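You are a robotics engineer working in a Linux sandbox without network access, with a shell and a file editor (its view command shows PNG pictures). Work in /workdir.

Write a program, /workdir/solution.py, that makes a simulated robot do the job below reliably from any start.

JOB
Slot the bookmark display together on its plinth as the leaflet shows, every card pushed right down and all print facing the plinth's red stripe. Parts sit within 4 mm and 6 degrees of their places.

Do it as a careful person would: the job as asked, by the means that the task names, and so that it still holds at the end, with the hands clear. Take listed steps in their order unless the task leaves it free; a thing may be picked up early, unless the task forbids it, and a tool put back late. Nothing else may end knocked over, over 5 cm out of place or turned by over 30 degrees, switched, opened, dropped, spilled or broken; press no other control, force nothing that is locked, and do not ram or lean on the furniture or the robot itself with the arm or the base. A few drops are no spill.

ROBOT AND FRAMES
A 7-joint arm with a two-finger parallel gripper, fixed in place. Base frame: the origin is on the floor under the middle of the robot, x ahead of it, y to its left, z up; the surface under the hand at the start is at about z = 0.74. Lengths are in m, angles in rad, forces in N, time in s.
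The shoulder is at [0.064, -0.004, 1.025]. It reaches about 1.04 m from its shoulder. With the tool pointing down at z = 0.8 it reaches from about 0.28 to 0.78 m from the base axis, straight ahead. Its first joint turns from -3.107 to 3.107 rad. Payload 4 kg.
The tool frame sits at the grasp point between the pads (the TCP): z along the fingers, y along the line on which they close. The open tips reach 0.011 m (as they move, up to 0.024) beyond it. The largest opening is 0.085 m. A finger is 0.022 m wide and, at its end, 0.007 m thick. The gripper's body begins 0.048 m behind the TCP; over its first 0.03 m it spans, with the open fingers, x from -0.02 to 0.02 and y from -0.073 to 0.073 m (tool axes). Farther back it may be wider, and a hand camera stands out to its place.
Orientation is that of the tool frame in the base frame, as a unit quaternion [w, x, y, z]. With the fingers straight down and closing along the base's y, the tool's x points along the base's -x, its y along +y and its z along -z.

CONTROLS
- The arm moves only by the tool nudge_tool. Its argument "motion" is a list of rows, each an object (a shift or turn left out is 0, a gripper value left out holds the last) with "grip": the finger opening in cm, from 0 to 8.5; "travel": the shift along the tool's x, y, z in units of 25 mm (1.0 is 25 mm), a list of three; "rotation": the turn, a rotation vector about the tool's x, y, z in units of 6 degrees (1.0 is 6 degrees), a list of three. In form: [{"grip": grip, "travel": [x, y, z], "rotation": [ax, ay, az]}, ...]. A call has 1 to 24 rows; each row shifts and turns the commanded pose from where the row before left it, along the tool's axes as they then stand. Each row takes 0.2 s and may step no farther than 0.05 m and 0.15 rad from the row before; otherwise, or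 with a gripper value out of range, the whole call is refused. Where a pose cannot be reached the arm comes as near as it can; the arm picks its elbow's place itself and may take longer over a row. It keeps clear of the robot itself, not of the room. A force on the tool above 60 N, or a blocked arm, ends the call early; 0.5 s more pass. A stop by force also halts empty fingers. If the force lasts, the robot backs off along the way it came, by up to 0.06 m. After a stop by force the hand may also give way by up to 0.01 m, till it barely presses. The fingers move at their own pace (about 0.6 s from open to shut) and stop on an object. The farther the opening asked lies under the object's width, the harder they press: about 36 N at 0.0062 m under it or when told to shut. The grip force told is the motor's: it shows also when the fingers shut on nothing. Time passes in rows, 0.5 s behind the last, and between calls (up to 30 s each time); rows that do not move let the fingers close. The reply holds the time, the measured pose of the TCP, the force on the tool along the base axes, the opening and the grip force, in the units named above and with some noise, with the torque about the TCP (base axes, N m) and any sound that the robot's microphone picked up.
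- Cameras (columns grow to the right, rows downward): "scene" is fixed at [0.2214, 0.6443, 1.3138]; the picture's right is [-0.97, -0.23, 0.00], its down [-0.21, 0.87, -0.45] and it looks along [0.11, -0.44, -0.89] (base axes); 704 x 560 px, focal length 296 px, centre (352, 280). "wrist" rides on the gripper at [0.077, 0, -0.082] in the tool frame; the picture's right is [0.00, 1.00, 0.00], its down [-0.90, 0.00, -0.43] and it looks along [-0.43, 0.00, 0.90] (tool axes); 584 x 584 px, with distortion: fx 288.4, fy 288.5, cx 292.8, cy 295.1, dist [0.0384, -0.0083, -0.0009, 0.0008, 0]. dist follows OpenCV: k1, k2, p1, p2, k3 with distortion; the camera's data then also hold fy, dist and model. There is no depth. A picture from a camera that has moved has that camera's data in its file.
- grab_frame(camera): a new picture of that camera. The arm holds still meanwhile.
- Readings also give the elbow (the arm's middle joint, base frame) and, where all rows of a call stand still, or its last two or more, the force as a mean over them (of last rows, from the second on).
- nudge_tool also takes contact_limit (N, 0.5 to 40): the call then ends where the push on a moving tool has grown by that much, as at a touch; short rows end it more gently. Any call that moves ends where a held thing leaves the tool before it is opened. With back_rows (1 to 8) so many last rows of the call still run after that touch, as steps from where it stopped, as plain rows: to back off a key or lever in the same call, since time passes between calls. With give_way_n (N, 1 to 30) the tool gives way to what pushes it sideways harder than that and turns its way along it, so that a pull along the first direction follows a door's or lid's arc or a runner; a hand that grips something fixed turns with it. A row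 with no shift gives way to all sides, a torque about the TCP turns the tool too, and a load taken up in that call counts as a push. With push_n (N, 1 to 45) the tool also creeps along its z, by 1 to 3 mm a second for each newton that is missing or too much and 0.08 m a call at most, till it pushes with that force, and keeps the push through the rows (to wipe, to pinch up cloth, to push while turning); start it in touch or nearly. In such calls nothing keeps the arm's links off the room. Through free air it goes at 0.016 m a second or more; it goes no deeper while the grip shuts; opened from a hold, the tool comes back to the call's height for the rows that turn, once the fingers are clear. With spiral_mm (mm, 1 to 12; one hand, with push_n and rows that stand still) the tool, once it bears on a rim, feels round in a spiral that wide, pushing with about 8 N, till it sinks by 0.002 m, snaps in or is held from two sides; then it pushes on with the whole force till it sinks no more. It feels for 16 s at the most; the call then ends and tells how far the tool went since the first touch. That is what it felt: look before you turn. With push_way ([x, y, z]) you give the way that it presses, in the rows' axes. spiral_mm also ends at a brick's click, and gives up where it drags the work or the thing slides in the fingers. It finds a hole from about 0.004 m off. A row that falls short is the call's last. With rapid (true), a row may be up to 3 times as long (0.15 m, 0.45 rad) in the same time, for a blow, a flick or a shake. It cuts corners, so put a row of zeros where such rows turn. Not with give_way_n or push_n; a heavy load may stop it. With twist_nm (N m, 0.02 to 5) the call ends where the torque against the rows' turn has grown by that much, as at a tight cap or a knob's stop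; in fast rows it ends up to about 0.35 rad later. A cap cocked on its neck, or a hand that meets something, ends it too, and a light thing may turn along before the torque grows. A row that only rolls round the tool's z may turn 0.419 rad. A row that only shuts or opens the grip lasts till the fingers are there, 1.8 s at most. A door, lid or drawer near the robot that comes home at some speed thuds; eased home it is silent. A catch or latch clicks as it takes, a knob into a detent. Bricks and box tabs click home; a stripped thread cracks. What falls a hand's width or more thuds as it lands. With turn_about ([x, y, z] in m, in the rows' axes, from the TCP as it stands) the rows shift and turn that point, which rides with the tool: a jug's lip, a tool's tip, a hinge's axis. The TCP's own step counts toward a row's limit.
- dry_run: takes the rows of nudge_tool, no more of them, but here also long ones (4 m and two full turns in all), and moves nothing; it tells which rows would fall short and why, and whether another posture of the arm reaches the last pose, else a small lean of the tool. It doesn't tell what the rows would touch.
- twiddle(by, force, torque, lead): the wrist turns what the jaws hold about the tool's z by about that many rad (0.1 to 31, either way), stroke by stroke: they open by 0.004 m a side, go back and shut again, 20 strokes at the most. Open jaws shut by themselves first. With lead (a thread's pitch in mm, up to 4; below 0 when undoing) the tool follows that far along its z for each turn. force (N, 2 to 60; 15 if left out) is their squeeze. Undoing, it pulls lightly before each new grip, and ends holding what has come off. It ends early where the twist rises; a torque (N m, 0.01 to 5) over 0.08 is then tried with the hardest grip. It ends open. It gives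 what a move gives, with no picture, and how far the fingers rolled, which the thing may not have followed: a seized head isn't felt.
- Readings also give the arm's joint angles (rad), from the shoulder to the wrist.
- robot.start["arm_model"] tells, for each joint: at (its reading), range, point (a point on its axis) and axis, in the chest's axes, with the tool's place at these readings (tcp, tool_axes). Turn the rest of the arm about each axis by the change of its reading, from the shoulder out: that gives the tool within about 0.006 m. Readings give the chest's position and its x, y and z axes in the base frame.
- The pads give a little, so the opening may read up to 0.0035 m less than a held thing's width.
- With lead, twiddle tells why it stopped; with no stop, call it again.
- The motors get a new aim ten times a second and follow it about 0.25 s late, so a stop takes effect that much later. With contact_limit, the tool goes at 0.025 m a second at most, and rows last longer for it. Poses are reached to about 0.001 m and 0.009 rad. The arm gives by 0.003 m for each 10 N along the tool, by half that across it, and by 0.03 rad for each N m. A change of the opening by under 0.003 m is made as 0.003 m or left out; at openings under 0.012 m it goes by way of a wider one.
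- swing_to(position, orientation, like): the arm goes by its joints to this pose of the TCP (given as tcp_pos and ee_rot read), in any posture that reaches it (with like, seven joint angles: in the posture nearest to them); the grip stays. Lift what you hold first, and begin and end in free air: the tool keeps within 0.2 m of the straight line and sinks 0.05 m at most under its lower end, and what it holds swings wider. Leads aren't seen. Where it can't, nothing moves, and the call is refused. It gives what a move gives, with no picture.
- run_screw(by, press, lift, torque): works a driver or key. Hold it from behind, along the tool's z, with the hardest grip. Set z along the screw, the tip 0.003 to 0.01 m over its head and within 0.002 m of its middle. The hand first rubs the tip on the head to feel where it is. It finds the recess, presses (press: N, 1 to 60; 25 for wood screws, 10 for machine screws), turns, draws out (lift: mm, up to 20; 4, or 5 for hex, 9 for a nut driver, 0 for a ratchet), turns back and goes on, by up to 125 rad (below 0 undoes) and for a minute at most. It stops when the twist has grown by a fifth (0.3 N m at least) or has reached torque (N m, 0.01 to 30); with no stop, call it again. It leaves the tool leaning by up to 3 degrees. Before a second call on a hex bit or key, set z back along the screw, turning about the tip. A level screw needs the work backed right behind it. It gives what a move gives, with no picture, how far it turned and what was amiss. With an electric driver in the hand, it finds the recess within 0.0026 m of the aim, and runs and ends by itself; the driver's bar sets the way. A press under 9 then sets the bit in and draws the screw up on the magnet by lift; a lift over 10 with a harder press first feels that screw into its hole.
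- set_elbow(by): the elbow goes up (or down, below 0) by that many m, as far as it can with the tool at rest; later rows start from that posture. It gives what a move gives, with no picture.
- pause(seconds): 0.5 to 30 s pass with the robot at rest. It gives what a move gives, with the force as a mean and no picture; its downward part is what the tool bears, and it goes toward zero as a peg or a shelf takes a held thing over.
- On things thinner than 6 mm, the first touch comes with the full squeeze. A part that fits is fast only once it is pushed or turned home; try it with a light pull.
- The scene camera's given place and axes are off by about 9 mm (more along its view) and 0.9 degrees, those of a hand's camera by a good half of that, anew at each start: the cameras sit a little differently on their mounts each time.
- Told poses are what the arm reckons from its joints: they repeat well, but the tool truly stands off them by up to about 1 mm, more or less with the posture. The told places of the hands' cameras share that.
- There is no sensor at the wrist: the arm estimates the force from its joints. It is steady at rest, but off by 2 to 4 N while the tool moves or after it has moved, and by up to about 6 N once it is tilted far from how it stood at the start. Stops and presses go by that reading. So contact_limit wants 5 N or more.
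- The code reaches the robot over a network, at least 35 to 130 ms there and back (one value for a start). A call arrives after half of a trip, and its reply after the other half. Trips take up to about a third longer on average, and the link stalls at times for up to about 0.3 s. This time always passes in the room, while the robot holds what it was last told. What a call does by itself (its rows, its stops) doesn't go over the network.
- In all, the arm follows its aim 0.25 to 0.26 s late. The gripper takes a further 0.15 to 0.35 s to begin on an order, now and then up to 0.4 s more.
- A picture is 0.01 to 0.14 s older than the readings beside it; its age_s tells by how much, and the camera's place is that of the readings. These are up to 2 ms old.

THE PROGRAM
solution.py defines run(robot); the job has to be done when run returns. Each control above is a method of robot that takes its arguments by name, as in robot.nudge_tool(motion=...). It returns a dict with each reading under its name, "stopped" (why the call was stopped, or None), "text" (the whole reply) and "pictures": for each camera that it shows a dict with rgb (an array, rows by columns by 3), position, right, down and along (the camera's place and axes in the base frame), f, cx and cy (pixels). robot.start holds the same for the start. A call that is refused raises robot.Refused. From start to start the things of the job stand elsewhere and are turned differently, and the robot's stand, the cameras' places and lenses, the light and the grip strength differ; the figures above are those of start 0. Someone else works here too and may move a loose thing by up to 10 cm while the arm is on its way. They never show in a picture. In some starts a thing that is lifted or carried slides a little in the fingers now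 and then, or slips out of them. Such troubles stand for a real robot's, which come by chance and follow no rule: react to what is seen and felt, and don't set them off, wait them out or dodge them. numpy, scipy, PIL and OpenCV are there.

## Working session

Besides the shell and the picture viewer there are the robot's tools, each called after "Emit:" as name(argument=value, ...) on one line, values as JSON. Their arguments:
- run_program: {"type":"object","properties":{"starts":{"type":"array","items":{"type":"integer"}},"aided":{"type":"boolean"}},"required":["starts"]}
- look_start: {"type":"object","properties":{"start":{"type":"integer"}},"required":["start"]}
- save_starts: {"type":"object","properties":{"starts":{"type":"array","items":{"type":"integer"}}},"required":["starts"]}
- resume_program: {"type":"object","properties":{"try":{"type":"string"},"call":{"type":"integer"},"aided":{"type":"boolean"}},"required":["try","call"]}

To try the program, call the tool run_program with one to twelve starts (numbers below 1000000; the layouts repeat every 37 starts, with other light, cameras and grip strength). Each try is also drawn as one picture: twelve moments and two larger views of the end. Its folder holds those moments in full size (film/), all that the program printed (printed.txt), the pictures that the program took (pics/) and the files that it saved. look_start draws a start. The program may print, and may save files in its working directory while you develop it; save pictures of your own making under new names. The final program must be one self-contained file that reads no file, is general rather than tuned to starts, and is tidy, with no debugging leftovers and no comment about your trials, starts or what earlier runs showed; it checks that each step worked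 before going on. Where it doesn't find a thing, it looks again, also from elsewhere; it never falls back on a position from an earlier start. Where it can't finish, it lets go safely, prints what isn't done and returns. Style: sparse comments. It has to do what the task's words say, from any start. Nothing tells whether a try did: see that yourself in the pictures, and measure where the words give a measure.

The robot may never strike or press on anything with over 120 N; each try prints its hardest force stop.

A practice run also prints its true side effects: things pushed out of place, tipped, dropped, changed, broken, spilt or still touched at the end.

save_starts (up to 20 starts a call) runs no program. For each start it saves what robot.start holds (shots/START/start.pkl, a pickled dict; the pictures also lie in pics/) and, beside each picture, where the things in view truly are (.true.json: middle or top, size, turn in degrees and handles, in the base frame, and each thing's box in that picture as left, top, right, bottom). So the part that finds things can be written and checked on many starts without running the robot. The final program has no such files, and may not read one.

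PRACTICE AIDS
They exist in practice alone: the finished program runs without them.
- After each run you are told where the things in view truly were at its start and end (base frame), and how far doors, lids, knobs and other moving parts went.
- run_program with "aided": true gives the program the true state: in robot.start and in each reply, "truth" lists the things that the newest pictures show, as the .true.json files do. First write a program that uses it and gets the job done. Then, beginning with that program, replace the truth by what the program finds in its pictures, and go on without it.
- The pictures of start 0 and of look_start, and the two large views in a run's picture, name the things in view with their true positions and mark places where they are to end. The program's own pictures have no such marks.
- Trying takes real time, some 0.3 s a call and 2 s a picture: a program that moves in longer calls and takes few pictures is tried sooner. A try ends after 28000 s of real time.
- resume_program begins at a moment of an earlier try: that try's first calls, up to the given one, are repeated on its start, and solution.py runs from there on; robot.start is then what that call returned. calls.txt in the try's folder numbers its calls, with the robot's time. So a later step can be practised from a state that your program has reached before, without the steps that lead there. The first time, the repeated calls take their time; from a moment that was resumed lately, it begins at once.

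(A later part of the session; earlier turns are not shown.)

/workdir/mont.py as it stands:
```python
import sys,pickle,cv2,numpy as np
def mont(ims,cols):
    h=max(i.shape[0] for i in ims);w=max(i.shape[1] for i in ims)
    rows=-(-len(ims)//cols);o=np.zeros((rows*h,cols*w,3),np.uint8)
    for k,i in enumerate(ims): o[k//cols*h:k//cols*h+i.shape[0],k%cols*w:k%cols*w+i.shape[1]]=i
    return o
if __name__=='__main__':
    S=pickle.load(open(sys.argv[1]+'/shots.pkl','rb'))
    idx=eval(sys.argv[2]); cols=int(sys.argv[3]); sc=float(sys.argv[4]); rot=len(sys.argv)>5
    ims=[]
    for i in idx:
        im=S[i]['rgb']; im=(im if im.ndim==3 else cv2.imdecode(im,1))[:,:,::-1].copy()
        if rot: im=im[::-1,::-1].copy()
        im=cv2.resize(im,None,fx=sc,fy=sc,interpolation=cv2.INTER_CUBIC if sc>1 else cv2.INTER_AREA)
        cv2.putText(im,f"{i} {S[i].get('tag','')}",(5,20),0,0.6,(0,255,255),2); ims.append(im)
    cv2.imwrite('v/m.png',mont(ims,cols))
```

Emit:
run_program(starts=[42,43,44,45,46,47,48,49,50,51,52,53])

```text
start 42: the program ran to its end; ended at 362 s after 196 calls; force stops 0; side effects: none; picture: runs/054_start42/film.png
truly, at the start (base frame, m): display plinth middle [0.461, 0.4, 0.746], turned -154.0 degrees; yellow tier card middle [0.613, 0.186, 0.781], turned -15.0 degrees; orange tier card middle [0.625, 0.233, 0.793], turned -15.0 degrees; red tier card middle [0.637, 0.279, 0.804], turned -15.0 degrees; header card middle [0.65, 0.325, 0.818], turned -15.0 degrees; side card middle [0.319, 0.482, 0.809], turned -68.0 degrees; side card middle [0.278, 0.584, 0.809], turned -68.0 degrees; divider card middle [0.289, 0.529, 0.813], turned -68.0 degrees; grooved card holder middle [0.631, 0.256, 0.753], turned -15.0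 degrees
truly, at the end (base frame, m): display plinth middle [0.461, 0.401, 0.746], turned -154.0 degrees; yellow tier card middle [0.44, 0.443, 0.787], turned -153.0 degrees; orange tier card middle [0.458, 0.408, 0.799], turned -153.0 degrees; red tier card middle [0.474, 0.374, 0.81], turned -153.0 degrees; header card middle [0.484, 0.357, 0.88], turned -153.0 degrees; side card middle [0.406, 0.373, 0.804], turned -154.0 degrees; side card middle [0.517, 0.428, 0.804], turned -154.0 degrees; divider card middle [0.457, 0.409, 0.819], turned -153.0 degrees; grooved card holder middle [0.299, 0.532, 0.753], turned 22.0 degrees; bookmark display leaflet middle [0.678, 0.592, 0.873], turned -55.0 degrees; grooved card holder middle [0.631, 0.255, 0.753], turned -14.0 degrees

start 43: the program ran to its end; ended at 558 s after 277 calls; force stops 0; side effects: none; picture: runs/054_start43/film.png
truly, at the start (base frame, m): display plinth middle [0.386, 0.363, 0.746], turned -178.0 degrees; yellow tier card middle [0.492, 0.091, 0.781], turned -38.0 degrees; orange tier card middle [0.522, 0.129, 0.793], turned -38.0 degrees; red tier card middle [0.551, 0.166, 0.804], turned -38.0 degrees; header card middle [0.581, 0.204, 0.818], turned -38.0 degrees; side card middle [0.256, 0.489, 0.809], turned -23.0 degrees; side card middle [0.155, 0.533, 0.809], turned -23.0 degrees; divider card middle [0.202, 0.502, 0.813], turned -23.0 degrees; grooved card holder middle [0.206, 0.511, 0.753], turned 67.0 degrees
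truly, at the end (base frame, m): display plinth middle [0.388, 0.365, 0.746], turned -179.0 degrees; yellow tier card middle [0.387, 0.413, 0.787], turned -179.0 degrees; orange tier card middle [0.387, 0.374, 0.799], turned -179.0 degrees; red tier card middle [0.388, 0.336, 0.81], turned -179.0 degrees; header card middle [0.389, 0.316, 0.88], turned -179.0 degrees; side card middle [0.326, 0.364, 0.804], turned -179.0 degrees; side card middle [0.45, 0.366, 0.804], turned -179.0 degrees; divider card middle [0.388, 0.375, 0.819], turned -179.0 degrees; grooved card holder middle [0.204, 0.512, 0.753], turned 66.0 degrees; bookmark display leaflet middle [0.62, 0.544, 0.873], turned -66.0 degrees; grooved card holder middle [0.537, 0.148, 0.753], turned -38.0 degrees

start 44: the program ran to its end; ended at 318 s after 192 calls; force stops 0; side effects: none; picture: runs/054_start44/film.png
truly, at the start (base frame, m): display plinth middle [0.373, 0.488, 0.746], turned -13.0 degrees; yellow tier card middle [0.475, 0.285, 0.781], turned -70.0 degrees; orange tier card middle [0.52, 0.301, 0.793], turned -70.0 degrees; red tier card middle [0.566, 0.318, 0.804], turned -70.0 degrees; header card middle [0.611, 0.334, 0.818], turned -70.0 degrees; side card middle [0.222, 0.596, 0.809], turned -77.0 degrees; side card middle [0.198, 0.704, 0.809], turned -77.0 degrees; divider card middle [0.2, 0.648, 0.813], turned -77.0 degrees; grooved card holder middle [0.543, 0.309, 0.753], turned -70.0 degrees
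truly, at the end (base frame, m): display plinth middle [0.372, 0.487, 0.746], turned -14.0 degrees; yellow tier card middle [0.361, 0.44, 0.787], turned -13.0 degrees; orange tier card middle [0.37, 0.478, 0.799], turned -14.0 degrees; red tier card middle [0.379, 0.515, 0.81], turned -13.0 degrees; header card middle [0.384, 0.535, 0.88], turned -14.0 degrees; side card middle [0.433, 0.472, 0.804], turned -14.0 degrees; side card middle [0.312, 0.502, 0.804], turned -14.0 degrees; divider card middle [0.37, 0.477, 0.819], turned -13.0 degrees; grooved card holder middle [0.21, 0.65, 0.753], turned 13.0 degrees; grooved card holder middle [0.543, 0.309, 0.753], turned -70.0 degrees; bookmark display leaflet middle [0.632, 0.57, 0.873], turned -43.0 degrees

start 45: the program ran to its end; ended at 370 s after 199 calls; force stops 0; side effects: none; picture: runs/054_start45/film.png
truly, at the start (base frame, m): display plinth middle [0.372, 0.45, 0.746], turned -134.0 degrees; yellow tier card middle [0.532, 0.213, 0.781], turned -29.0 degrees; orange tier card middle [0.555, 0.255, 0.793], turned -29.0 degrees; red tier card middle [0.578, 0.297, 0.804], turned -29.0 degrees; header card middle [0.601, 0.339, 0.818], turned -29.0 degrees; side card middle [0.265, 0.567, 0.809], turned -51.0 degrees; side card middle [0.195, 0.652, 0.809], turned -51.0 degrees; divider card middle [0.222, 0.603, 0.813], turned -51.0 degrees; grooved card holder middle [0.23, 0.609, 0.753], turned 39.0 degrees
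truly, at the end (base frame, m): display plinth middle [0.372, 0.451, 0.746], turned -134.0 degrees; yellow tier card middle [0.338, 0.484, 0.787], turned -134.0 degrees; orange tier card middle [0.366, 0.457, 0.799], turned -134.0 degrees; red tier card middle [0.393, 0.43, 0.81], turned -134.0 degrees; header card middle [0.408, 0.417, 0.88], turned -134.0 degrees; side card middle [0.329, 0.406, 0.804], turned -134.0 degrees; side card middle [0.416, 0.495, 0.804], turned -134.0 degrees; divider card middle [0.366, 0.458, 0.819], turned -134.0 degrees; grooved card holder middle [0.23, 0.609, 0.753], turned 39.0 degrees; bookmark display leaflet middle [0.559, 0.684, 0.873], turned -35.0 degrees; grooved card holder middle [0.566, 0.275, 0.753], turned -30.0 degrees

start 46: the program ran to its end; ended at 369 s after 210 calls; force stops 0; side effects: none; picture: runs/054_start46/film.png
truly, at the start (base frame, m): display plinth middle [0.312, 0.345, 0.746], turned 61.0 degrees; yellow tier card middle [0.475, 0.216, 0.781], turned -41.0 degrees; orange tier card middle [0.507, 0.252, 0.793], turned -41.0 degrees; red tier card middle [0.538, 0.288, 0.804], turned -41.0 degrees; header card middle [0.57, 0.324, 0.818], turned -41.0 degrees; side card middle [0.25, 0.563, 0.809], turned -18.0 degrees; side card middle [0.145, 0.598, 0.809], turned -18.0 degrees; divider card middle [0.195, 0.571, 0.813], turned -18.0 degrees; grooved card holder middle [0.522, 0.27, 0.753], turned -41.0 degrees
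truly, at the end (base frame, m): display plinth middle [0.312, 0.342, 0.746], turned 61.0 degrees; yellow tier card middle [0.354, 0.318, 0.787], turned 61.0 degrees; orange tier card middle [0.32, 0.337, 0.799], turned 61.0 degrees; red tier card middle [0.287, 0.355, 0.81], turned 61.0 degrees; header card middle [0.269, 0.365, 0.88], turned 61.0 degrees; side card middle [0.342, 0.396, 0.804], turned 61.0 degrees; side card middle [0.282, 0.287, 0.804], turned 61.0 degrees; divider card middle [0.322, 0.336, 0.819], turned 61.0 degrees; grooved card holder middle [0.522, 0.27, 0.753], turned -42.0 degrees; bookmark display leaflet middle [0.562, 0.561, 0.873], turned -49.0 degrees; grooved card holder middle [0.198, 0.58, 0.753], turned 72.0 degrees

start 47: the program ran to its end; ended at 343 s after 195 calls; force stops 0; side effects: none; picture: runs/054_start47/film.png
truly, at the start (base frame, m): display plinth middle [0.441, 0.499, 0.746], turned 16.0 degrees; yellow tier card middle [0.486, 0.252, 0.781], turned -47.0 degrees; orange tier card middle [0.521, 0.284, 0.793], turned -47.0 degrees; red tier card middle [0.557, 0.317, 0.804], turned -47.0 degrees; header card middle [0.592, 0.349, 0.818], turned -47.0 degrees; side card middle [0.264, 0.562, 0.809], turned -59.0 degrees; side card middle [0.208, 0.656, 0.809], turned -59.0 degrees; divider card middle [0.227, 0.604, 0.813], turned -59.0 degrees; grooved card holder middle [0.539, 0.301, 0.753], turned -47.0 degrees
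truly, at the end (base frame, m): display plinth middle [0.44, 0.5, 0.746], turned 17.0 degrees; yellow tier card middle [0.453, 0.455, 0.787], turned 17.0 degrees; orange tier card middle [0.442, 0.493, 0.799], turned 17.0 degrees; red tier card middle [0.431, 0.529, 0.81], turned 17.0 degrees; header card middle [0.426, 0.548, 0.88], turned 17.0 degrees; side card middle [0.499, 0.519, 0.804], turned 17.0 degrees; side card middle [0.38, 0.483, 0.804], turned 17.0 degrees; divider card middle [0.442, 0.492, 0.819], turned 17.0 degrees; grooved card holder middle [0.54, 0.301, 0.753], turned -47.0 degrees; grooved card holder middle [0.236, 0.608, 0.753], turned 31.0 degrees; bookmark display leaflet middle [0.562, 0.751, 0.873], turned -53.0 degrees

start 48: the program ran to its end; ended at 357 s after 195 calls; force stops 0; side effects: none; picture: runs/054_start48/film.png
truly, at the start (base frame, m): display plinth middle [0.44, 0.423, 0.746], turned 63.0 degrees; yellow tier card middle [0.501, 0.203, 0.781], turned -53.0 degrees; orange tier card middle [0.539, 0.231, 0.793], turned -53.0 degrees; red tier card middle [0.578, 0.26, 0.804], turned -53.0 degrees; header card middle [0.616, 0.289, 0.818], turned -53.0 degrees; side card middle [0.29, 0.564, 0.809], turned -77.0 degrees; side card middle [0.265, 0.672, 0.809], turned -77.0 degrees; divider card middle [0.268, 0.616, 0.813], turned -77.0 degrees; grooved card holder middle [0.278, 0.618, 0.753], turned 13.0 degrees
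truly, at the end (base frame, m): display plinth middle [0.44, 0.423, 0.746], turned 64.0 degrees; yellow tier card middle [0.484, 0.402, 0.787], turned 64.0 degrees; orange tier card middle [0.449, 0.419, 0.799], turned 64.0 degrees; red tier card middle [0.415, 0.435, 0.81], turned 64.0 degrees; header card middle [0.397, 0.445, 0.88], turned 64.0 degrees; side card middle [0.468, 0.478, 0.804], turned 64.0 degrees; side card middle [0.413, 0.367, 0.804], turned 64.0 degrees; divider card middle [0.45, 0.418, 0.819], turned 64.0 degrees; grooved card holder middle [0.558, 0.245, 0.753], turned -53.0 degrees; bookmark display leaflet middle [0.615, 0.651, 0.873], turned -46.0 degrees; grooved card holder middle [0.278, 0.617, 0.753], turned 14.0 degrees

start 49: the program ran to its end; ended at 357 s after 196 calls; force stops 0; side effects: none; picture: runs/054_start49/film.png
truly, at the start (base frame, m): display plinth middle [0.411, 0.418, 0.746], turned -148.0 degrees; yellow tier card middle [0.576, 0.221, 0.781], turned -24.0 degrees; orange tier card middle [0.596, 0.265, 0.793], turned -24.0 degrees; red tier card middle [0.616, 0.309, 0.804], turned -24.0 degrees; header card middle [0.636, 0.352, 0.818], turned -24.0 degrees; side card middle [0.279, 0.501, 0.809], turned -57.0 degrees; side card middle [0.219, 0.593, 0.809], turned -57.0 degrees; divider card middle [0.241, 0.542, 0.813], turned -57.0 degrees; grooved card holder middle [0.606, 0.287, 0.753], turned -24.0 degrees
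truly, at the end (base frame, m): display plinth middle [0.411, 0.418, 0.746], turned -148.0 degrees; yellow tier card middle [0.386, 0.458, 0.787], turned -148.0 degrees; orange tier card middle [0.407, 0.425, 0.799], turned -148.0 degrees; red tier card middle [0.427, 0.393, 0.81], turned -148.0 degrees; header card middle [0.438, 0.376, 0.88], turned -148.0 degrees; side card middle [0.359, 0.385, 0.804], turned -148.0 degrees; side card middle [0.464, 0.45, 0.804], turned -148.0 degrees; divider card middle [0.406, 0.426, 0.819], turned -148.0 degrees; grooved card holder middle [0.25, 0.546, 0.753], turned 33.0 degrees; grooved card holder middle [0.606, 0.287, 0.753], turned -25.0 degrees; bookmark display leaflet middle [0.637, 0.662, 0.873], turned -53.0 degrees

start 50: the program ran to its end; ended at 345 s after 192 calls; force stops 0; side effects: none; picture: runs/054_start50/film.png
truly, at the start (base frame, m): display plinth middle [0.373, 0.494, 0.746], turned -47.0 degrees; yellow tier card middle [0.548, 0.326, 0.781], turned -24.0 degrees; orange tier card middle [0.568, 0.37, 0.793], turned -24.0 degrees; red tier card middle [0.588, 0.414, 0.804], turned -24.0 degrees; header card middle [0.607, 0.458, 0.818], turned -24.0 degrees; side card middle [0.225, 0.564, 0.809], turned -69.0 degrees; side card middle [0.185, 0.667, 0.809], turned -69.0 degrees; divider card middle [0.196, 0.612, 0.813], turned -69.0 degrees; grooved card holder middle [0.578, 0.392, 0.753], turned -24.0 degrees; grooved card holder middle [0.205, 0.616, 0.753], turned 21.0 degrees
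truly, at the end (base frame, m): display plinth middle [0.373, 0.494, 0.746], turned -47.0 degrees; yellow tier card middle [0.339, 0.461, 0.787], turned -47.0 degrees; orange tier card middle [0.367, 0.488, 0.799], turned -47.0 degrees; red tier card middle [0.395, 0.514, 0.81], turned -47.0 degrees; header card middle [0.41, 0.528, 0.88], turned -47.0 degrees; side card middle [0.416, 0.449, 0.804], turned -47.0 degrees; side card middle [0.331, 0.54, 0.804], turned -47.0 degrees; divider card middle [0.366, 0.488, 0.819], turned -47.0 degrees; grooved card holder middle [0.578, 0.393, 0.753], turned -24.0 degrees; grooved card holder middle [0.205, 0.615, 0.753], turned 21.0 degrees; bookmark display leaflet middle [0.663, 0.644, 0.873], turned -48.0 degrees

start 51: the program ran to its end; ended at 360 s after 196 calls; force stops 0; side effects: none; picture: runs/054_start51/film.png
truly, at the start (base frame, m): display plinth middle [0.42, 0.407, 0.746], turned -123.0 degrees; yellow tier card middle [0.647, 0.118, 0.781], turned -16.0 degrees; orange tier card middle [0.66, 0.164, 0.793], turned -16.0 degrees; red tier card middle [0.673, 0.21, 0.804], turned -16.0 degrees; header card middle [0.686, 0.257, 0.818], turned -16.0 degrees; side card middle [0.329, 0.499, 0.809], turned -43.0 degrees; side card middle [0.248, 0.574, 0.809], turned -43.0 degrees; divider card middle [0.282, 0.529, 0.813], turned -43.0 degrees; grooved card holder middle [0.289, 0.537, 0.753], turned 47.0 degrees
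truly, at the end (base frame, m): display plinth middle [0.42, 0.407, 0.746], turned -123.0 degrees; yellow tier card middle [0.379, 0.433, 0.787], turned -122.0 degrees; orange tier card middle [0.412, 0.412, 0.799], turned -122.0 degrees; red tier card middle [0.444, 0.392, 0.81], turned -122.0 degrees; header card middle [0.461, 0.381, 0.88], turned -122.0 degrees; side card middle [0.387, 0.355, 0.804], turned -123.0 degrees; side card middle [0.453, 0.46, 0.804], turned -123.0 degrees; divider card middle [0.411, 0.413, 0.819], turned -122.0 degrees; grooved card holder middle [0.289, 0.536, 0.753], turned 48.0 degrees; bookmark display leaflet middle [0.638, 0.637, 0.873], turned -49.0 degrees

start 52: the program ran to its end; ended at 366 s after 201 calls; force stops 0; side effects: none; picture: runs/054_start52/film.png
truly, at the start (base frame, m): display plinth middle [0.459, 0.368, 0.746], turned -122.0 degrees; yellow tier card middle [0.515, 0.101, 0.781], turned -27.0 degrees; orange tier card middle [0.537, 0.144, 0.793], turned -27.0 degrees; red tier card middle [0.559, 0.186, 0.804], turned -27.0 degrees; header card middle [0.58, 0.229, 0.818], turned -27.0 degrees; side card middle [0.357, 0.537, 0.809], turned -36.0 degrees; side card middle [0.268, 0.601, 0.809], turned -36.0 degrees; divider card middle [0.307, 0.561, 0.813], turned -36.0 degrees; grooved card holder middle [0.548, 0.165, 0.753], turned -27.0 degrees
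truly, at the end (base frame, m): display plinth middle [0.462, 0.373, 0.746], turned -119.0 degrees; yellow tier card middle [0.421, 0.396, 0.787], turned -118.0 degrees; orange tier card middle [0.455, 0.378, 0.799], turned -119.0 degrees; red tier card middle [0.488, 0.359, 0.81], turned -119.0 degrees; header card middle [0.505, 0.349, 0.88], turned -118.0 degrees; side card middle [0.433, 0.318, 0.804], turned -119.0 degrees; side card middle [0.492, 0.428, 0.804], turned -119.0 degrees; divider card middle [0.454, 0.378, 0.819], turned -119.0 degrees; grooved card holder middle [0.313, 0.569, 0.753], turned 55.0 degrees; bookmark display leaflet middle [0.65, 0.551, 0.873], turned -52.0 degrees; grooved card holder middle [0.547, 0.164, 0.753], turned -26.0 degrees

start 53: the program ran to its end; ended at 143 s after 56 calls; force stops 0; side effects: none; picture: runs/054_start53/film.png
truly, at the start (base frame, m): display plinth middle [0.427, 0.398, 0.746], turned -34.0 degrees; yellow tier card middle [0.498, 0.204, 0.781], turned -66.0 degrees; orange tier card middle [0.542, 0.223, 0.793], turned -66.0 degrees; red tier card middle [0.586, 0.242, 0.804], turned -66.0 degrees; header card middle [0.63, 0.262, 0.818], turned -66.0 degrees; side card middle [0.261, 0.555, 0.809], turned -35.0 degrees; side card middle [0.171, 0.618, 0.809], turned -35.0 degrees; divider card middle [0.211, 0.578, 0.813], turned -35.0 degrees; grooved card holder middle [0.216, 0.586, 0.753], turned 55.0 degrees
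truly, at the end (base frame, m): display plinth middle [0.427, 0.398, 0.746], turned -34.0 degrees; yellow tier card middle [0.498, 0.204, 0.781], turned -66.0 degrees; orange tier card middle [0.543, 0.222, 0.793], turned -66.0 degrees; red tier card middle [0.586, 0.242, 0.804], turned -66.0 degrees; header card middle [0.63, 0.262, 0.818], turned -66.0 degrees; side card middle [0.528, 0.329, 0.75], turned 146.0 degrees; side card middle [0.171, 0.618, 0.809], turned -35.0 degrees; divider card middle [0.211, 0.578, 0.813], turned -35.0 degrees; bookmark display leaflet middle [0.623, 0.513, 0.873], turned -47.0 degrees; grooved card holder middle [0.564, 0.233, 0.753], turned -66.0 degrees; grooved card holder middle [0.216, 0.586, 0.753], turned 55.0 degrees
Not done: the side card 1 lies where the fingers can't get round it. Still to slot in: side card 1, side card 2, yellow tier, orange tier, red tier, divider, header.
```

View /workdir/runs/054_start53/film.png

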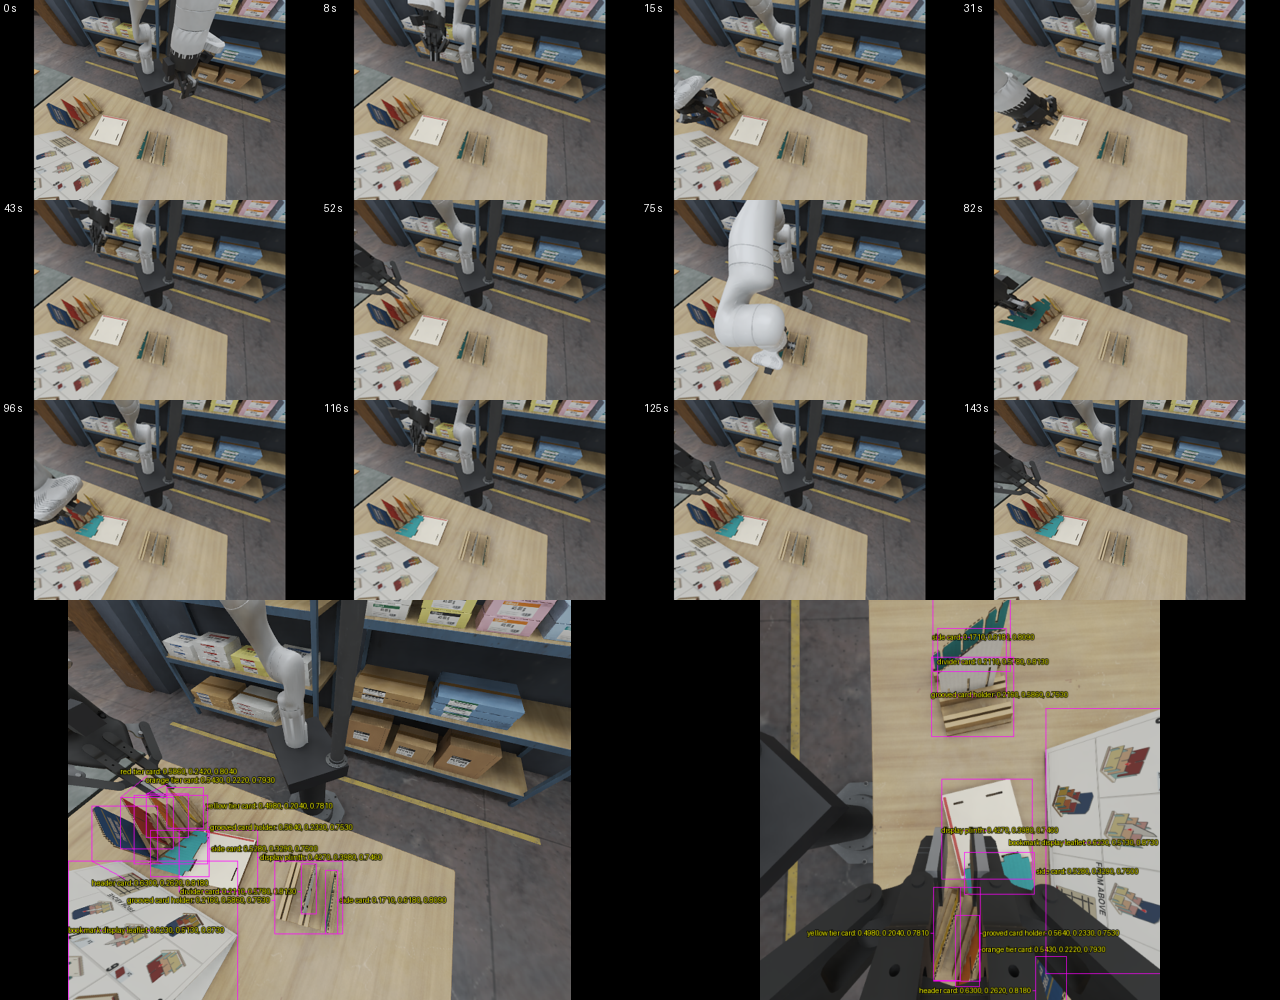

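```bash
cd /workdir; ls runs/054_start53 runs/054_start53/pics; cut -c1-220 runs/054_start53/calls.txt | sed -n 20,60p; cat dev/t51.py dev/t42.py dev/res.py dev/xlib.py dev/cases.json; cat dev/dbg.py
```

```text
runs/054_start53:
calls.txt
film
film.png
pics
printed.txt
solution.py

runs/054_start53/pics:
000_scene.json
000_scene.png
000_wrist.json
000_wrist.png
002_scene.json
002_scene.png
006_wrist.json
006_wrist.png
010_wrist.json
010_wrist.png
015_wrist.json
015_wrist.png
020_wrist.json
020_wrist.png
024_wrist.json
024_wrist.png
027_wrist.json
027_wrist.png
029_wrist.json
029_wrist.png
032_wrist.json
032_wrist.png
036_wrist.json
036_wrist.png
038_wrist.json
038_wrist.png
042_wrist.json
042_wrist.png
044_wrist.json
044_wrist.png
047_wrist.json
047_wrist.png
055_wrist.json
055_wrist.png
057_wrist.json
057_wrist.png
060_wrist.json
060_wrist.png
062_wrist.json
062_wrist.png
065_wrist.json
065_wrist.png
067_wrist.json
067_wrist.png
070_wrist.json
070_wrist.png
20 42.5 s swing_to
21 42.6 s grab_frame
22 45.6 s swing_to
23 45.7 s grab_frame
24 51.8 s swing_to
25 51.9 s grab_frame
26 69.3 s swing_to
27 70.3 s nudge_tool
28 70.4 s grab_frame
29 72.1 s nudge_tool
30 72.2 s grab_frame
31 75.4 s nudge_tool
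32 76.6 s nudge_tool
33 76.7 s grab_frame
34 77.9 s nudge_tool
35 78.0 s grab_frame
36 82.1 s nudge_tool
37 82.2 s grab_frame
38 88.5 s nudge_tool
39 89.7 s nudge_tool
40 90.7 s nudge_tool
41 92.1 s nudge_tool
42 96.2 s swing_to
43 96.3 s grab_frame
44 101.2 s swing_to
45 101.3 s grab_frame
46 106.1 s swing_to
47 106.2 s grab_frame
48 109.5 s swing_to
49 109.5 s grab_frame
50 115.8 s swing_to
51 115.9 s grab_frame
52 118.8 s swing_to
53 118.9 s grab_frame
54 125.0 s swing_to
55 125.1 s grab_frame
56 143.2 s nudge_tool
exec(open('/workdir/dev/t42.py').read().split("if __name__")[0])
import os
def lost(r):
    """The job with the card as the last seek found it."""
    S=shots(r); job,card,S=state(r,len(S)-1)
    W=[view(s) for s in S if s['tag'].startswith('crossview')][:2]
    job.edge=table_edge(W,job.arm.azimuth(job.plinth.pose[:3,3]))
    vs=[view(s) for s in S if 'look_round' in s['tag']][-3:]+[view(s) for s in S if 'wide_views' in s['tag']][-4:]
    f=f'/tmp/lost_{r}.pkl'
    if not os.path.exists(f):
        job.take_stock(vs); room=job.room(card)
        fit=max((Fit(vs,card.parts,T,(4*MM,)*3+(0.03,)*3,(0.01,)*3+(0.1,)*3,room) for T in hunt(vs,card.kind,room,card.middle,0.08,[card.pose])),key=lambda f:(f.share-.45)*f.count)
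        pickle.dump((fit.pose,[b.pose for b in (job.plinth,*job.holders,job.leaflet)]),open(f,'wb'))
    card.pose,B=pickle.load(open(f,'rb'))
    for b,T in zip((job.plinth,*job.holders,job.leaflet),B): b.stand_at(T)
    return job,card
def draw(job,card,way,title):
    im=np.full((420,640,3),255,np.uint8); E=inv(job.edge)
    def px(p): q=apply(E,p); return np.int32(np.c_[320+q[:,0]*620,360-q[:,1]*620])
    cv2.line(im,(0,360),(640,360),(0,0,0))
    for k,T in job.room(card):
        if k in SLABS:
            p=np.vstack([SLABS[k].hull+(0,s*SLABS[k].half,0) for s in(-1,1)]); cv2.polylines(im,[cv2.convexHull(px(apply(T,p)))],True,(90,90,90))
    cv2.polylines(im,[px(apply(card.pose,card.corners))],True,(0,0,255))
    if way:
        tips=np.array([apply(T,(0,0,fingertip(0))) for T in way]); cv2.polylines(im,[px(tips)],False,(255,0,0),2)
        cv2.polylines(im,[px(apply(card.pose,card.corners)+tips[-1]-tips[0])],True,(0,160,0))
    cv2.putText(im,title,(5,410),0,0.6,(0,0,0),2); return im
if __name__=='__main__':
    ims=[]
    for r in sys.argv[1:]:
        job,card=lost(r); t0=time.time(); way=Slide(job.planner(card)).way(); t1=time.time()-t0
        ims.append(draw(job,card,way,r)); print(r,card.name,way and len(way),f'{t1:.0f}s',way and max(np.degrees(np.arccos(-T[2,2])) for T in way))
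        if way:
            n=card.pose[:3,1]*np.sign(card.pose[2,1]); w=apply(card.pose,SLABS[card.kind].weight)
            card.pose=pose(np.r_[apply(way[-1],(0,0,fingertip(0)))[:2],0.742],np.cross(n,(0,0,1)))@shifted(card.pose,-w)
            t0=time.time(); g=job.planner(card).best_grasp()
            print('   grasp',g and (round(g.cost,1),np.degrees(np.arcsin(g.approach[1,2])).round(),job.arm.posture(card.pose@g.approach)),f'{time.time()-t0:.0f}s')
    show(ims,2)
exec(open('/workdir/dev/off.py').read())
class R: pass
def state(r,i):
    S=shots(r); s=S[i]
    robot=R(); robot.start=pickle.load(open(f"/workdir/shots/{int(r.split('start')[1])%37}/start.pkl",'rb'))
    job=Job(robot); job.arm.mount=s['mount']; job.plinth.stand_at(s['plinth'])
    for h,T in zip(job.holders,s['holders']): h.stand_at(T)
    if s['leaflet'] is not None: job.leaflet.stand_at(s['leaflet'])
    for c,(k,T,_),(b,local) in zip(job.cards,s['cards'],s['bases']):
        c.move_to(None if b is None else (job.plinth,*job.holders)[b],local); c.pose=T
    return job,[c for c in job.cards if c.name==s['card']][0],S
if __name__=='__main__':
    r=sys.argv[1]; S=shots(r); idx=[i for i,s in enumerate(S) if s['tag'].startswith('rescue')]; print(idx)
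    job,card,S=state(r,idx[1]); P=job.planner(card)
    for h in job.holders:
        for a in h.free_grooves():
            for f in (0,np.pi):
                S0=h.pose@flat_pose(0,a,0,f); print(a,f,[round(P.margins(S0@pointing_down(card.grip,hd),OPEN)*1000,1) for hd in (0,np.pi)])
    show([label(bgr(view(S[i])),i) for i in (idx[0]-1,idx[0],idx[1]-2,idx[1],idx[1]+1,idx[2]-2)],3,0.75)

CASES = {
}
def which(robot):
    import glob, json, os
    cases = dict(CASES)
    if os.path.exists('/workdir/dev/cases.json'): cases.update(json.load(open('/workdir/dev/cases.json')))
    def t(r, c): return float(open(f'/workdir/runs/{r}/calls.txt').read().split('\n')[c - 1].split()[1])
    return min(cases, key=lambda r: abs(t(r, cases[r]) - robot.start['time']))
def run(robot):
    r = which(robot)
    job = boot(robot, r, int(r.split('start')[1]))
    card = next(c for c in job.cards if c.name == LAST['card'])
    print(r, card.name)
    card.move_to(None)
    card.pose = shifted(card.pose, (job.arm.tool[:3, 3] - card.middle) * (1, 1, 0))
    try:
        job.release()
        job.place(card)
    except Unfinished as why:
        print('Not done:', why)
    finally:
        pickle.dump(SHOTS, open('shots.pkl', 'wb'))
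        print('t', job.arm.reading['time'], 'calls', LAST['calls'])


import pickle
def boot(robot, run, start, call=10 ** 9):
    """A Job in the state of a stored shot."""
    first = pickle.load(open(f'/workdir/shots/{start % 37}/start.pkl', 'rb'))
    for key in ('arm_model', 'chest position'): robot.start.setdefault(key, first[key])
    if 'tcp_pos' not in robot.start: robot.start.update(robot.pause(seconds=0.5))
    job = Job(robot)
    s = pickle.load(open(f'/workdir/runs/{run}/shots.pkl', 'rb'))
    s = [x for x in s if x['tool'] is not None and x['time'] <= robot.start['time'] + 0.5][-1]
    job.arm.mount = s['mount']
    job.plinth.stand_at(s['plinth'])
    for h, T in zip(job.holders, s['holders']): h.stand_at(T)
    if s.get('leaflet') is not None: job.leaflet.stand_at(s['leaflet'])
    for i, (c, (k, T, placed)) in enumerate(zip(job.cards, s['cards'])):
        if 'bases' in s:
            b, local = s['bases'][i]
            c.move_to(None if b is None else (job.plinth, *job.holders)[b], local)
        elif placed: c.move_to(job.plinth, c.seat.local)
        c.pose = T
    LAST['card'] = s['card']
    def view(x):
        T = x['told']
        v = View(dict(rgb=cv2.imdecode(x['rgb'], 1), f=x['focal'][0], fy=x['focal'][1], cx=x['centre'][0], cy=x['centre'][1], dist=x['dist'], position=T[:3, 3], right=T[:3, 0], down=T[:3, 1], along=T[:3, 2]), inv(T) @ x['tool'], x['opening'])
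        v.mount = s['mount']; return v
    S = pickle.load(open(f'/workdir/runs/{run}/shots.pkl', 'rb'))
    job.edge = table_edge([view(x) for x in S if x['tag'].startswith('crossview')][:2], job.arm.azimuth(job.plinth.pose[:3, 3]))
    return job
def truth(job, kind):
    job.arm.look()
    ts = [t for t in LAST['truth'] if t['name'].startswith(kind)]
    print('   ', kind, [(t['centre'], t['yaw'], t.get('tilt')) for t in ts], 'tcp', job.arm.reading['tcp_pos'], 'F', job.arm.reading['wrist_force'])
    return ts[0] if ts else None
{"049_start0": 38, "049_start8": 85, "052_start2": 138, "052_start5": 208, "052_start13": 182, "052_start10": 110, "049_start21": 81}


import pickle, sys
np.set_printoptions(precision=1, suppress=True, linewidth=200)
SHOTS = []
LAST = {}
LOG = open('log.txt', 'w')
def log(*a, **k): print(*a, file=LOG, flush=True, **k)
def both(*a): print(*a); log(*a)
def p6(T): return np.r_[T[:3, 3] * 1000, turn_of(T) / DEG]
_feel = Arm.feel_down
def feel(self, *a): print('  feel', LAST['card']); return _feel(self, *a)
Arm.feel_down = feel
def callers():
    f, out = sys._getframe(2), []
    while f:
        if isinstance(f.f_locals.get('self'), Job) and not f.f_code.co_name.startswith('<') and f.f_code.co_name != 'g': out.append(f.f_code.co_name)
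        f = f.f_back
    return out
def keep(view, arm, tag):
    job = LAST['job']
    SHOTS.append(dict(rgb=cv2.imencode('.png', view.rgb.astype(np.uint8))[1], told=view.told, tool=view.tool, opening=view.opening, mount=view.mount, tag=tag,
        focal=view.focal, centre=view.centre, dist=view.dist, time=arm.reading['time'], aim=arm.aim, truth=LAST.get('truth'), card=LAST.get('card'),
        plinth=job.plinth.pose, cards=[(c.kind, c.pose, c.base is job.plinth) for c in job.cards], holders=[h.pose for h in job.holders],
        leaflet=job.leaflet.pose, edge=job.edge, last=None, bases=[(None, None) if c.base is None else ((job.plinth, *job.holders).index(c.base), c.base.cards[c]) for c in job.cards]))
    log(f'[{len(SHOTS) - 1}] {tag} t={arm.reading["time"]} call={LAST["calls"]}')
_look = Arm.look
def look(self):
    view = _look(self); keep(view, self, '<'.join(callers()[:3])); return view
Arm.look = look
_scene = Job.scene
def scene(self):
    view = _scene(self); keep(view, self.arm, 'scene'); return view
Job.scene = scene
def truth_off(kind, T):
    """True middle in the estimated frame (mm), true tilt, yaw error."""
    ts = [t for t in LAST.get('truth') or [] if t['name'].startswith('display' if kind == 'plinth' else kind)]
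    if not ts or kind == 'groove' or T is None: return ''
    mid = np.array([0, 0, -0.006]) if kind == 'plinth' else np.insert((SLABS[kind].outline.min(0) + SLABS[kind].outline.max(0)) / 2, 1, 0)
    t = min(ts, key=lambda t: np.linalg.norm(t['centre'] - apply(T, mid)))
    yaw = wrap((t['yaw'] + (90 if kind in ('side', 'divider') else 0)) * DEG - yaw_of(T)) / DEG
    return f"true{(apply(inv(T), t['centre']) - mid) * 1000} yaw {yaw:.1f} tilt {np.degrees(np.arccos(min(T[2, 2], 1))):.0f}/{t.get('tilt', 0)}"
_fit = Fit.__init__
def fit(self, views, parts, guess, *a, **k):
    _fit(self, views, parts, guess, *a, **k)
    log('    fit', parts[0][0], len(parts), f'{self.share:.2f} {self.count}', p6(inv(guess) @ self.pose), truth_off(parts[0][0], self.pose @ parts[0][1]))
Fit.__init__ = fit
_upd = Hold.update
def upd(self, view):
    _upd(self, view)
    log(f'    hold {self.match:.2f} ', self.slide / (MM, MM, MM, DEG), truth_off(LAST['card'].split()[0], view.tool @ self.card))
Hold.update = upd
_cal = calibrate
def calibrate(*a):
    r = _cal(*a); log('    cal', p6(r[0]), f'{r[2]:.2f}', truth_off('plinth', r[1])); return r
def traced(name, short=False):
    f = getattr(Job, name)
    def g(self, *a, **k):
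        if name == 'place': LAST['card'] = a[0].name; log('=====', a[0].name)
        try: r = f(self, *a, **k)
        except Dropped:
            log(f'  {name} DROPPED')
            if name == 'still_held': LAST['drop'] = self.arm.tool; both('DROP', LAST['card'], callers()[:3], 't', self.arm.reading['time'], self.arm.reading['tcp_pos'], 'call', LAST['calls'])
            raise
        if name != 'still_held':
            log(f'  {name} ->', r if isinstance(r, (bool, np.bool_, type(None))) else 'ok')
            if short and (r is None or (isinstance(r, (bool, np.bool_)) and not r)): print('  no', name, LAST['card'], 'call', LAST['calls'])
        return r
    setattr(Job, name, g)
for n in ('place', 'still_held', 'take_stock', 'fetch'): traced(n)
for n in ('grab', 'lift', 'press', 'sight', 'seated', 'carry', 'locate', 'insert'): traced(n, True)
_gap = Seat.gap
def gap(self, T):
    r = _gap(self, T); log(f'    gap {r * 1000:.1f} F', LAST['job'].arm.force); return r
Seat.gap = gap
import time as _time
def announced(name):
    f = getattr(Job, name)
    def g(self, card, *a):
        t0, c0 = self.arm.reading['time'], LAST['calls']
        log('--', name)
        try: return f(self, card, *a)
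        finally: print(f'  {name} {card.name} calls {c0}-{LAST["calls"]} {self.arm.reading["time"] - t0:.0f}s', 'base', None if card.base is None else (self.plinth, *self.holders).index(card.base), truth_off(card.kind, card.pose) if name == 'seek' else '')
    setattr(Job, name, g)
for n in ('seek', 'rescue', 'stand', 'slide'):
    if hasattr(Job, n): announced(n)
_bg = Planner.best_grasp
def bg(self, *a):
    t0 = _time.time(); g = _bg(self, *a); SHOTS and SHOTS[-1].update(last=self.card.pose, state=([b.pose for b in (LAST['job'].plinth, *LAST['job'].holders, LAST['job'].leaflet)]))
    if g is None: both(f'  plan none {_time.time() - t0:.0f}s')
    else: both(f'  plan cost {g.cost:.1f} open {g.opening} pitch {np.degrees(np.arcsin(g.approach[1,2])):.0f} at', g.approach[:3,3]*1000, f'{_time.time() - t0:.0f}s')
    return g
Planner.best_grasp = bg
_job = Job.__init__
def job_init(self, robot):
    LAST['job'] = self; LAST['calls'] = 0
    for name in ('nudge_tool', 'swing_to', 'pause', 'set_elbow', 'grab_frame', 'dry_run'):
        def wrapper(_f=getattr(robot, name), _n=name, **kw):
            LAST['calls'] += 1
            try: r = _f(**kw)
            except robot.Refused as e:
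                both('  refused', _n, callers()[:2], str(e)[:40] if _n == 'swing_to' else str(e)[:200]); log(kw); LAST['calls'] -= 1; raise
            if _n == 'swing_to': log('    swing like', np.round(kw['like'], 2).tolist(), 'got', np.round(r['joint angles'], 2).tolist())
            if _n == 'grab_frame': LAST['truth'] = r.get('truth')
            elif _n != 'dry_run' and (r['stopped'] or 'out of reach' in r['text']):
                log('   ', _n, len(kw.get('motion', [])), kw.get('contact_limit'), 'tcp', r['tcp_pos'], 'F', r['wrist_force'], 'o', r['opening'], 'STOP', str(r['stopped'])[:90], [l for l in r['text'].split('\n') if 'reach' in l or 'joint angles' in l] if 'out of reach' in r['text'] else '')
                if 'out of reach' in r['text'] or (r['stopped'] and not kw.get('contact_limit') and 'left the tool' not in r['stopped'] and not kw.get('push_n')): print('  stop', callers()[:3], str(r['stopped'])[:60], 'call', LAST['calls'])
            return r
        setattr(robot, name, wrapper)
    _job(self, robot)
Job.__init__ = job_init
_run = run
def run(robot):
    try:
        _run(robot)
    finally:
        pickle.dump(SHOTS, open('shots.pkl', 'wb'))
        print('t', LAST['job'].arm.reading['time'], 'calls', LAST['calls'])
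```

```bash
cd /workdir; python3 - <<'EOF'
import cv2, numpy as np
d='runs/054_start53/pics/'
ims=[cv2.imread(d+f'{n:03d}_wrist.png') for n in (44,47,55,57,60,62)]
for im,n in zip(ims,(44,47,55,57,60,62)): cv2.putText(im,str(n),(5,25),0,0.8,(0,255,255),2)
m=np.vstack([np.hstack(ims[:3]),np.hstack(ims[3:])])
cv2.imwrite('v/m.png',m)
EOF
cat dev/off.py; cat runs/054_start53/pics/055_wrist.json
```

```text
import sys,glob,pickle,time,cv2,numpy as np
sys.path.insert(0,'/workdir')
from mont import mont
for f in sorted(glob.glob('/workdir/src/*.py')): exec(compile(open(f).read(),f,'exec'))
np.set_printoptions(precision=2, suppress=True, linewidth=200)
def p6(T): return np.r_[T[:3, 3] * 1000, turn_of(T) / DEG]
def shots(run): return pickle.load(open(f'/workdir/runs/{run}/shots.pkl','rb'))
def view(s,mount=None):
    rgb=s['rgb'] if s['rgb'].ndim==3 else cv2.imdecode(s['rgb'],1)
    T=s['told']
    v=View(dict(rgb=rgb,f=s['focal'][0],fy=s['focal'][1],cx=s['centre'][0],cy=s['centre'][1],dist=s['dist'],position=T[:3,3],right=T[:3,0],down=T[:3,1],along=T[:3,2]),None if s['tool'] is None else inv(T)@s['tool'],s['opening'])
    v.mount=s['mount'] if mount is None else mount
    return v
def things(s):
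    T={}
    for t in s['truth'] or []: T.setdefault(t['name'].split()[0],[]).append(t)
    return T
def tagged(S,tag): return [s for s in S if s['tag'].startswith(tag)]
def bgr(v): return np.ascontiguousarray(v.rgb[:,:,::-1].astype(np.uint8))
def label(im,t): cv2.putText(im,str(t),(5,20),0,0.6,(0,255,255),2); return im
def dots(im,uv,col=(255,0,255),sc=1,r=1):
    for p in uv: cv2.circle(im,(int(((p[0]+.5)*sc-.5)*16),int(((p[1]+.5)*sc-.5)*16)),r*12,col,-1,cv2.LINE_AA,4)
    return im
def show(ims,cols,sc=1,name='m'):
    o=mont(ims,cols); cv2.imwrite(f'/workdir/v/{name}.png',cv2.resize(o,None,fx=sc,fy=sc,interpolation=cv2.INTER_AREA) if sc!=1 else o)
RUNS=[r.split('/')[-1] for r in sorted(glob.glob('/workdir/runs/018_*'),key=lambda r:int(r.split('start')[1]))]
def true_card(t):
    k=t['name'].split()[0]
    o=SLABS[k].outline; mid=(o.min(0)+o.max(0))/2
    yaw=t['yaw']*DEG
    return k,flat_pose(*t['centre'],yaw)
def start_cards(S):
    T={}
    for s in tagged(S,'overview'):
        for k,v in things(s).items():
            if len(v)>=len(T.get(k,[])): T[k]=v
    out=[]
    for k in OUTLINES:
        for t in T.get(k,[]):
            o=SLABS[k].outline; mid=(o.min(0)+o.max(0))/2
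            out.append((k,flat_pose(*t['centre'][:2],0.746-o[:,1].min(),(t['yaw']+(90 if k in('side','divider') else 0))*DEG)@pose((-mid[0],0,0))))
    return out,T
TIER_RACK=[(k,flat_pose(0,n*MM,0,0)) for k,n in (('yellow',-72),('orange',-24),('red',24),('header',72))]
SIDE_RACK=[('side',flat_pose(0,-55*MM,11*MM,0)),('side',flat_pose(0,55*MM,11*MM,0)),('divider',flat_pose(0,0,0,0))]
def rails(parts): return [('rails',pose((0,T[1,3],0))) for k,T in parts]
{"position": [0.3484, 0.4744, 1.0884], "right": [0.6191, 0.7853, 0.0004], "down": [0.549, -0.4332, 0.7148], "along": [0.5615, -0.4423, -0.6994], "f": 288.4, "cx": 292.8, "cy": 295.1, "fy": 288.5, "dist": [0.0384, -0.0083, -0.0009, 0.0008, 0], "model": "radial", "age_s": 0.017}
```

View /workdir/v/m.png

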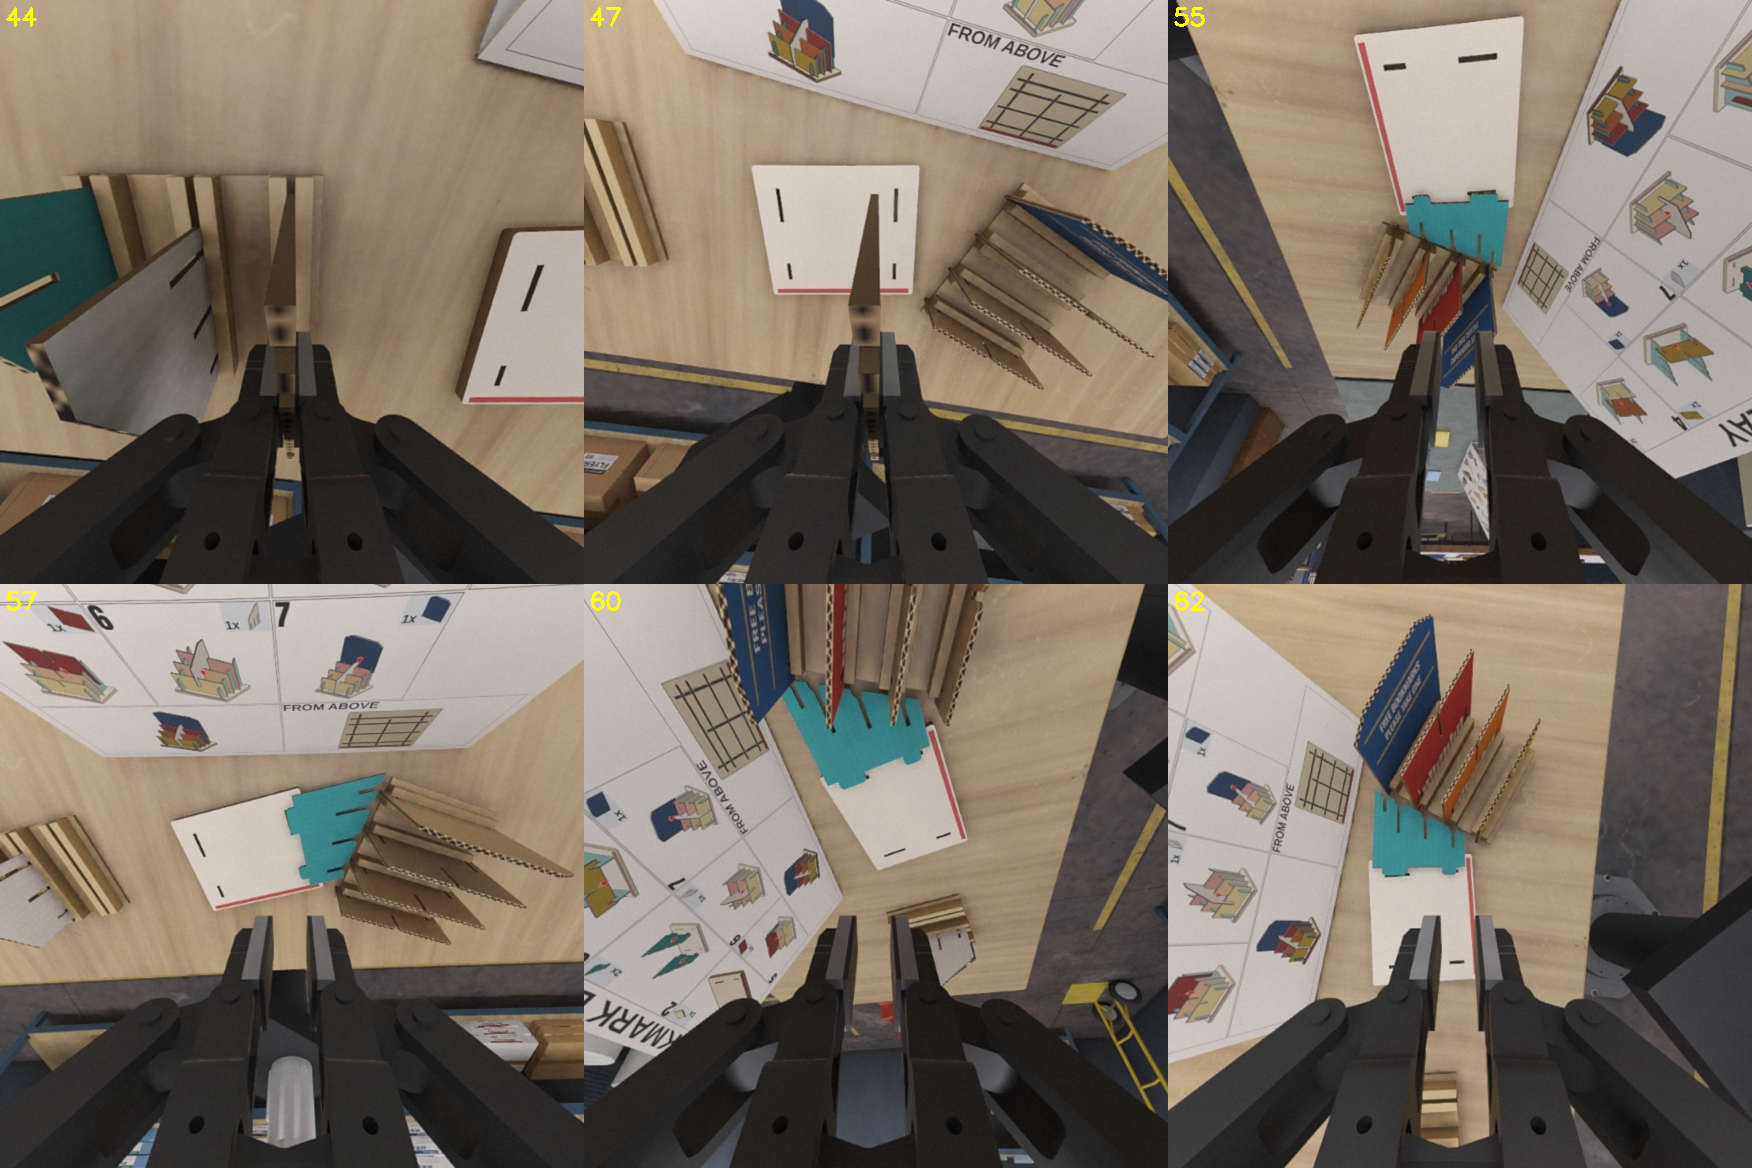

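```bash
cd /workdir; cp solution.py dev/final_054.py; ./mk
```

```text
(no output)
```

Emit:
run_program(starts=[53], aided=true)

```text
start 53: the program ran to its end; ended at 307 s after 192 calls; force stops 0; side effects: none; picture: runs/055_start53/film.png
truly, at the start (base frame, m): display plinth middle [0.427, 0.398, 0.746], turned -34.0 degrees; yellow tier card middle [0.498, 0.204, 0.781], turned -66.0 degrees; orange tier card middle [0.542, 0.223, 0.793], turned -66.0 degrees; red tier card middle [0.586, 0.242, 0.804], turned -66.0 degrees; header card middle [0.63, 0.262, 0.818], turned -66.0 degrees; side card middle [0.261, 0.555, 0.809], turned -35.0 degrees; side card middle [0.171, 0.618, 0.809], turned -35.0 degrees; divider card middle [0.211, 0.578, 0.813], turned -35.0 degrees; grooved card holder middle [0.216, 0.586, 0.753], turned 55.0 degrees
truly, at the end (base frame, m): display plinth middle [0.426, 0.397, 0.746], turned -34.0 degrees; yellow tier card middle [0.4, 0.357, 0.787], turned -34.0 degrees; orange tier card middle [0.421, 0.39, 0.799], turned -34.0 degrees; red tier card middle [0.442, 0.421, 0.81], turned -34.0 degrees; header card middle [0.454, 0.438, 0.88], turned -34.0 degrees; side card middle [0.478, 0.363, 0.804], turned -34.0 degrees; side card middle [0.375, 0.432, 0.804], turned -34.0 degrees; divider card middle [0.421, 0.389, 0.819], turned -34.0 degrees; bookmark display leaflet middle [0.623, 0.513, 0.873], turned -47.0 degrees; grooved card holder middle [0.563, 0.232, 0.753], turned -66.0 degrees; grooved card holder middle [0.217, 0.586, 0.753], turned 55.0 degrees
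t 307.2 calls 192
```

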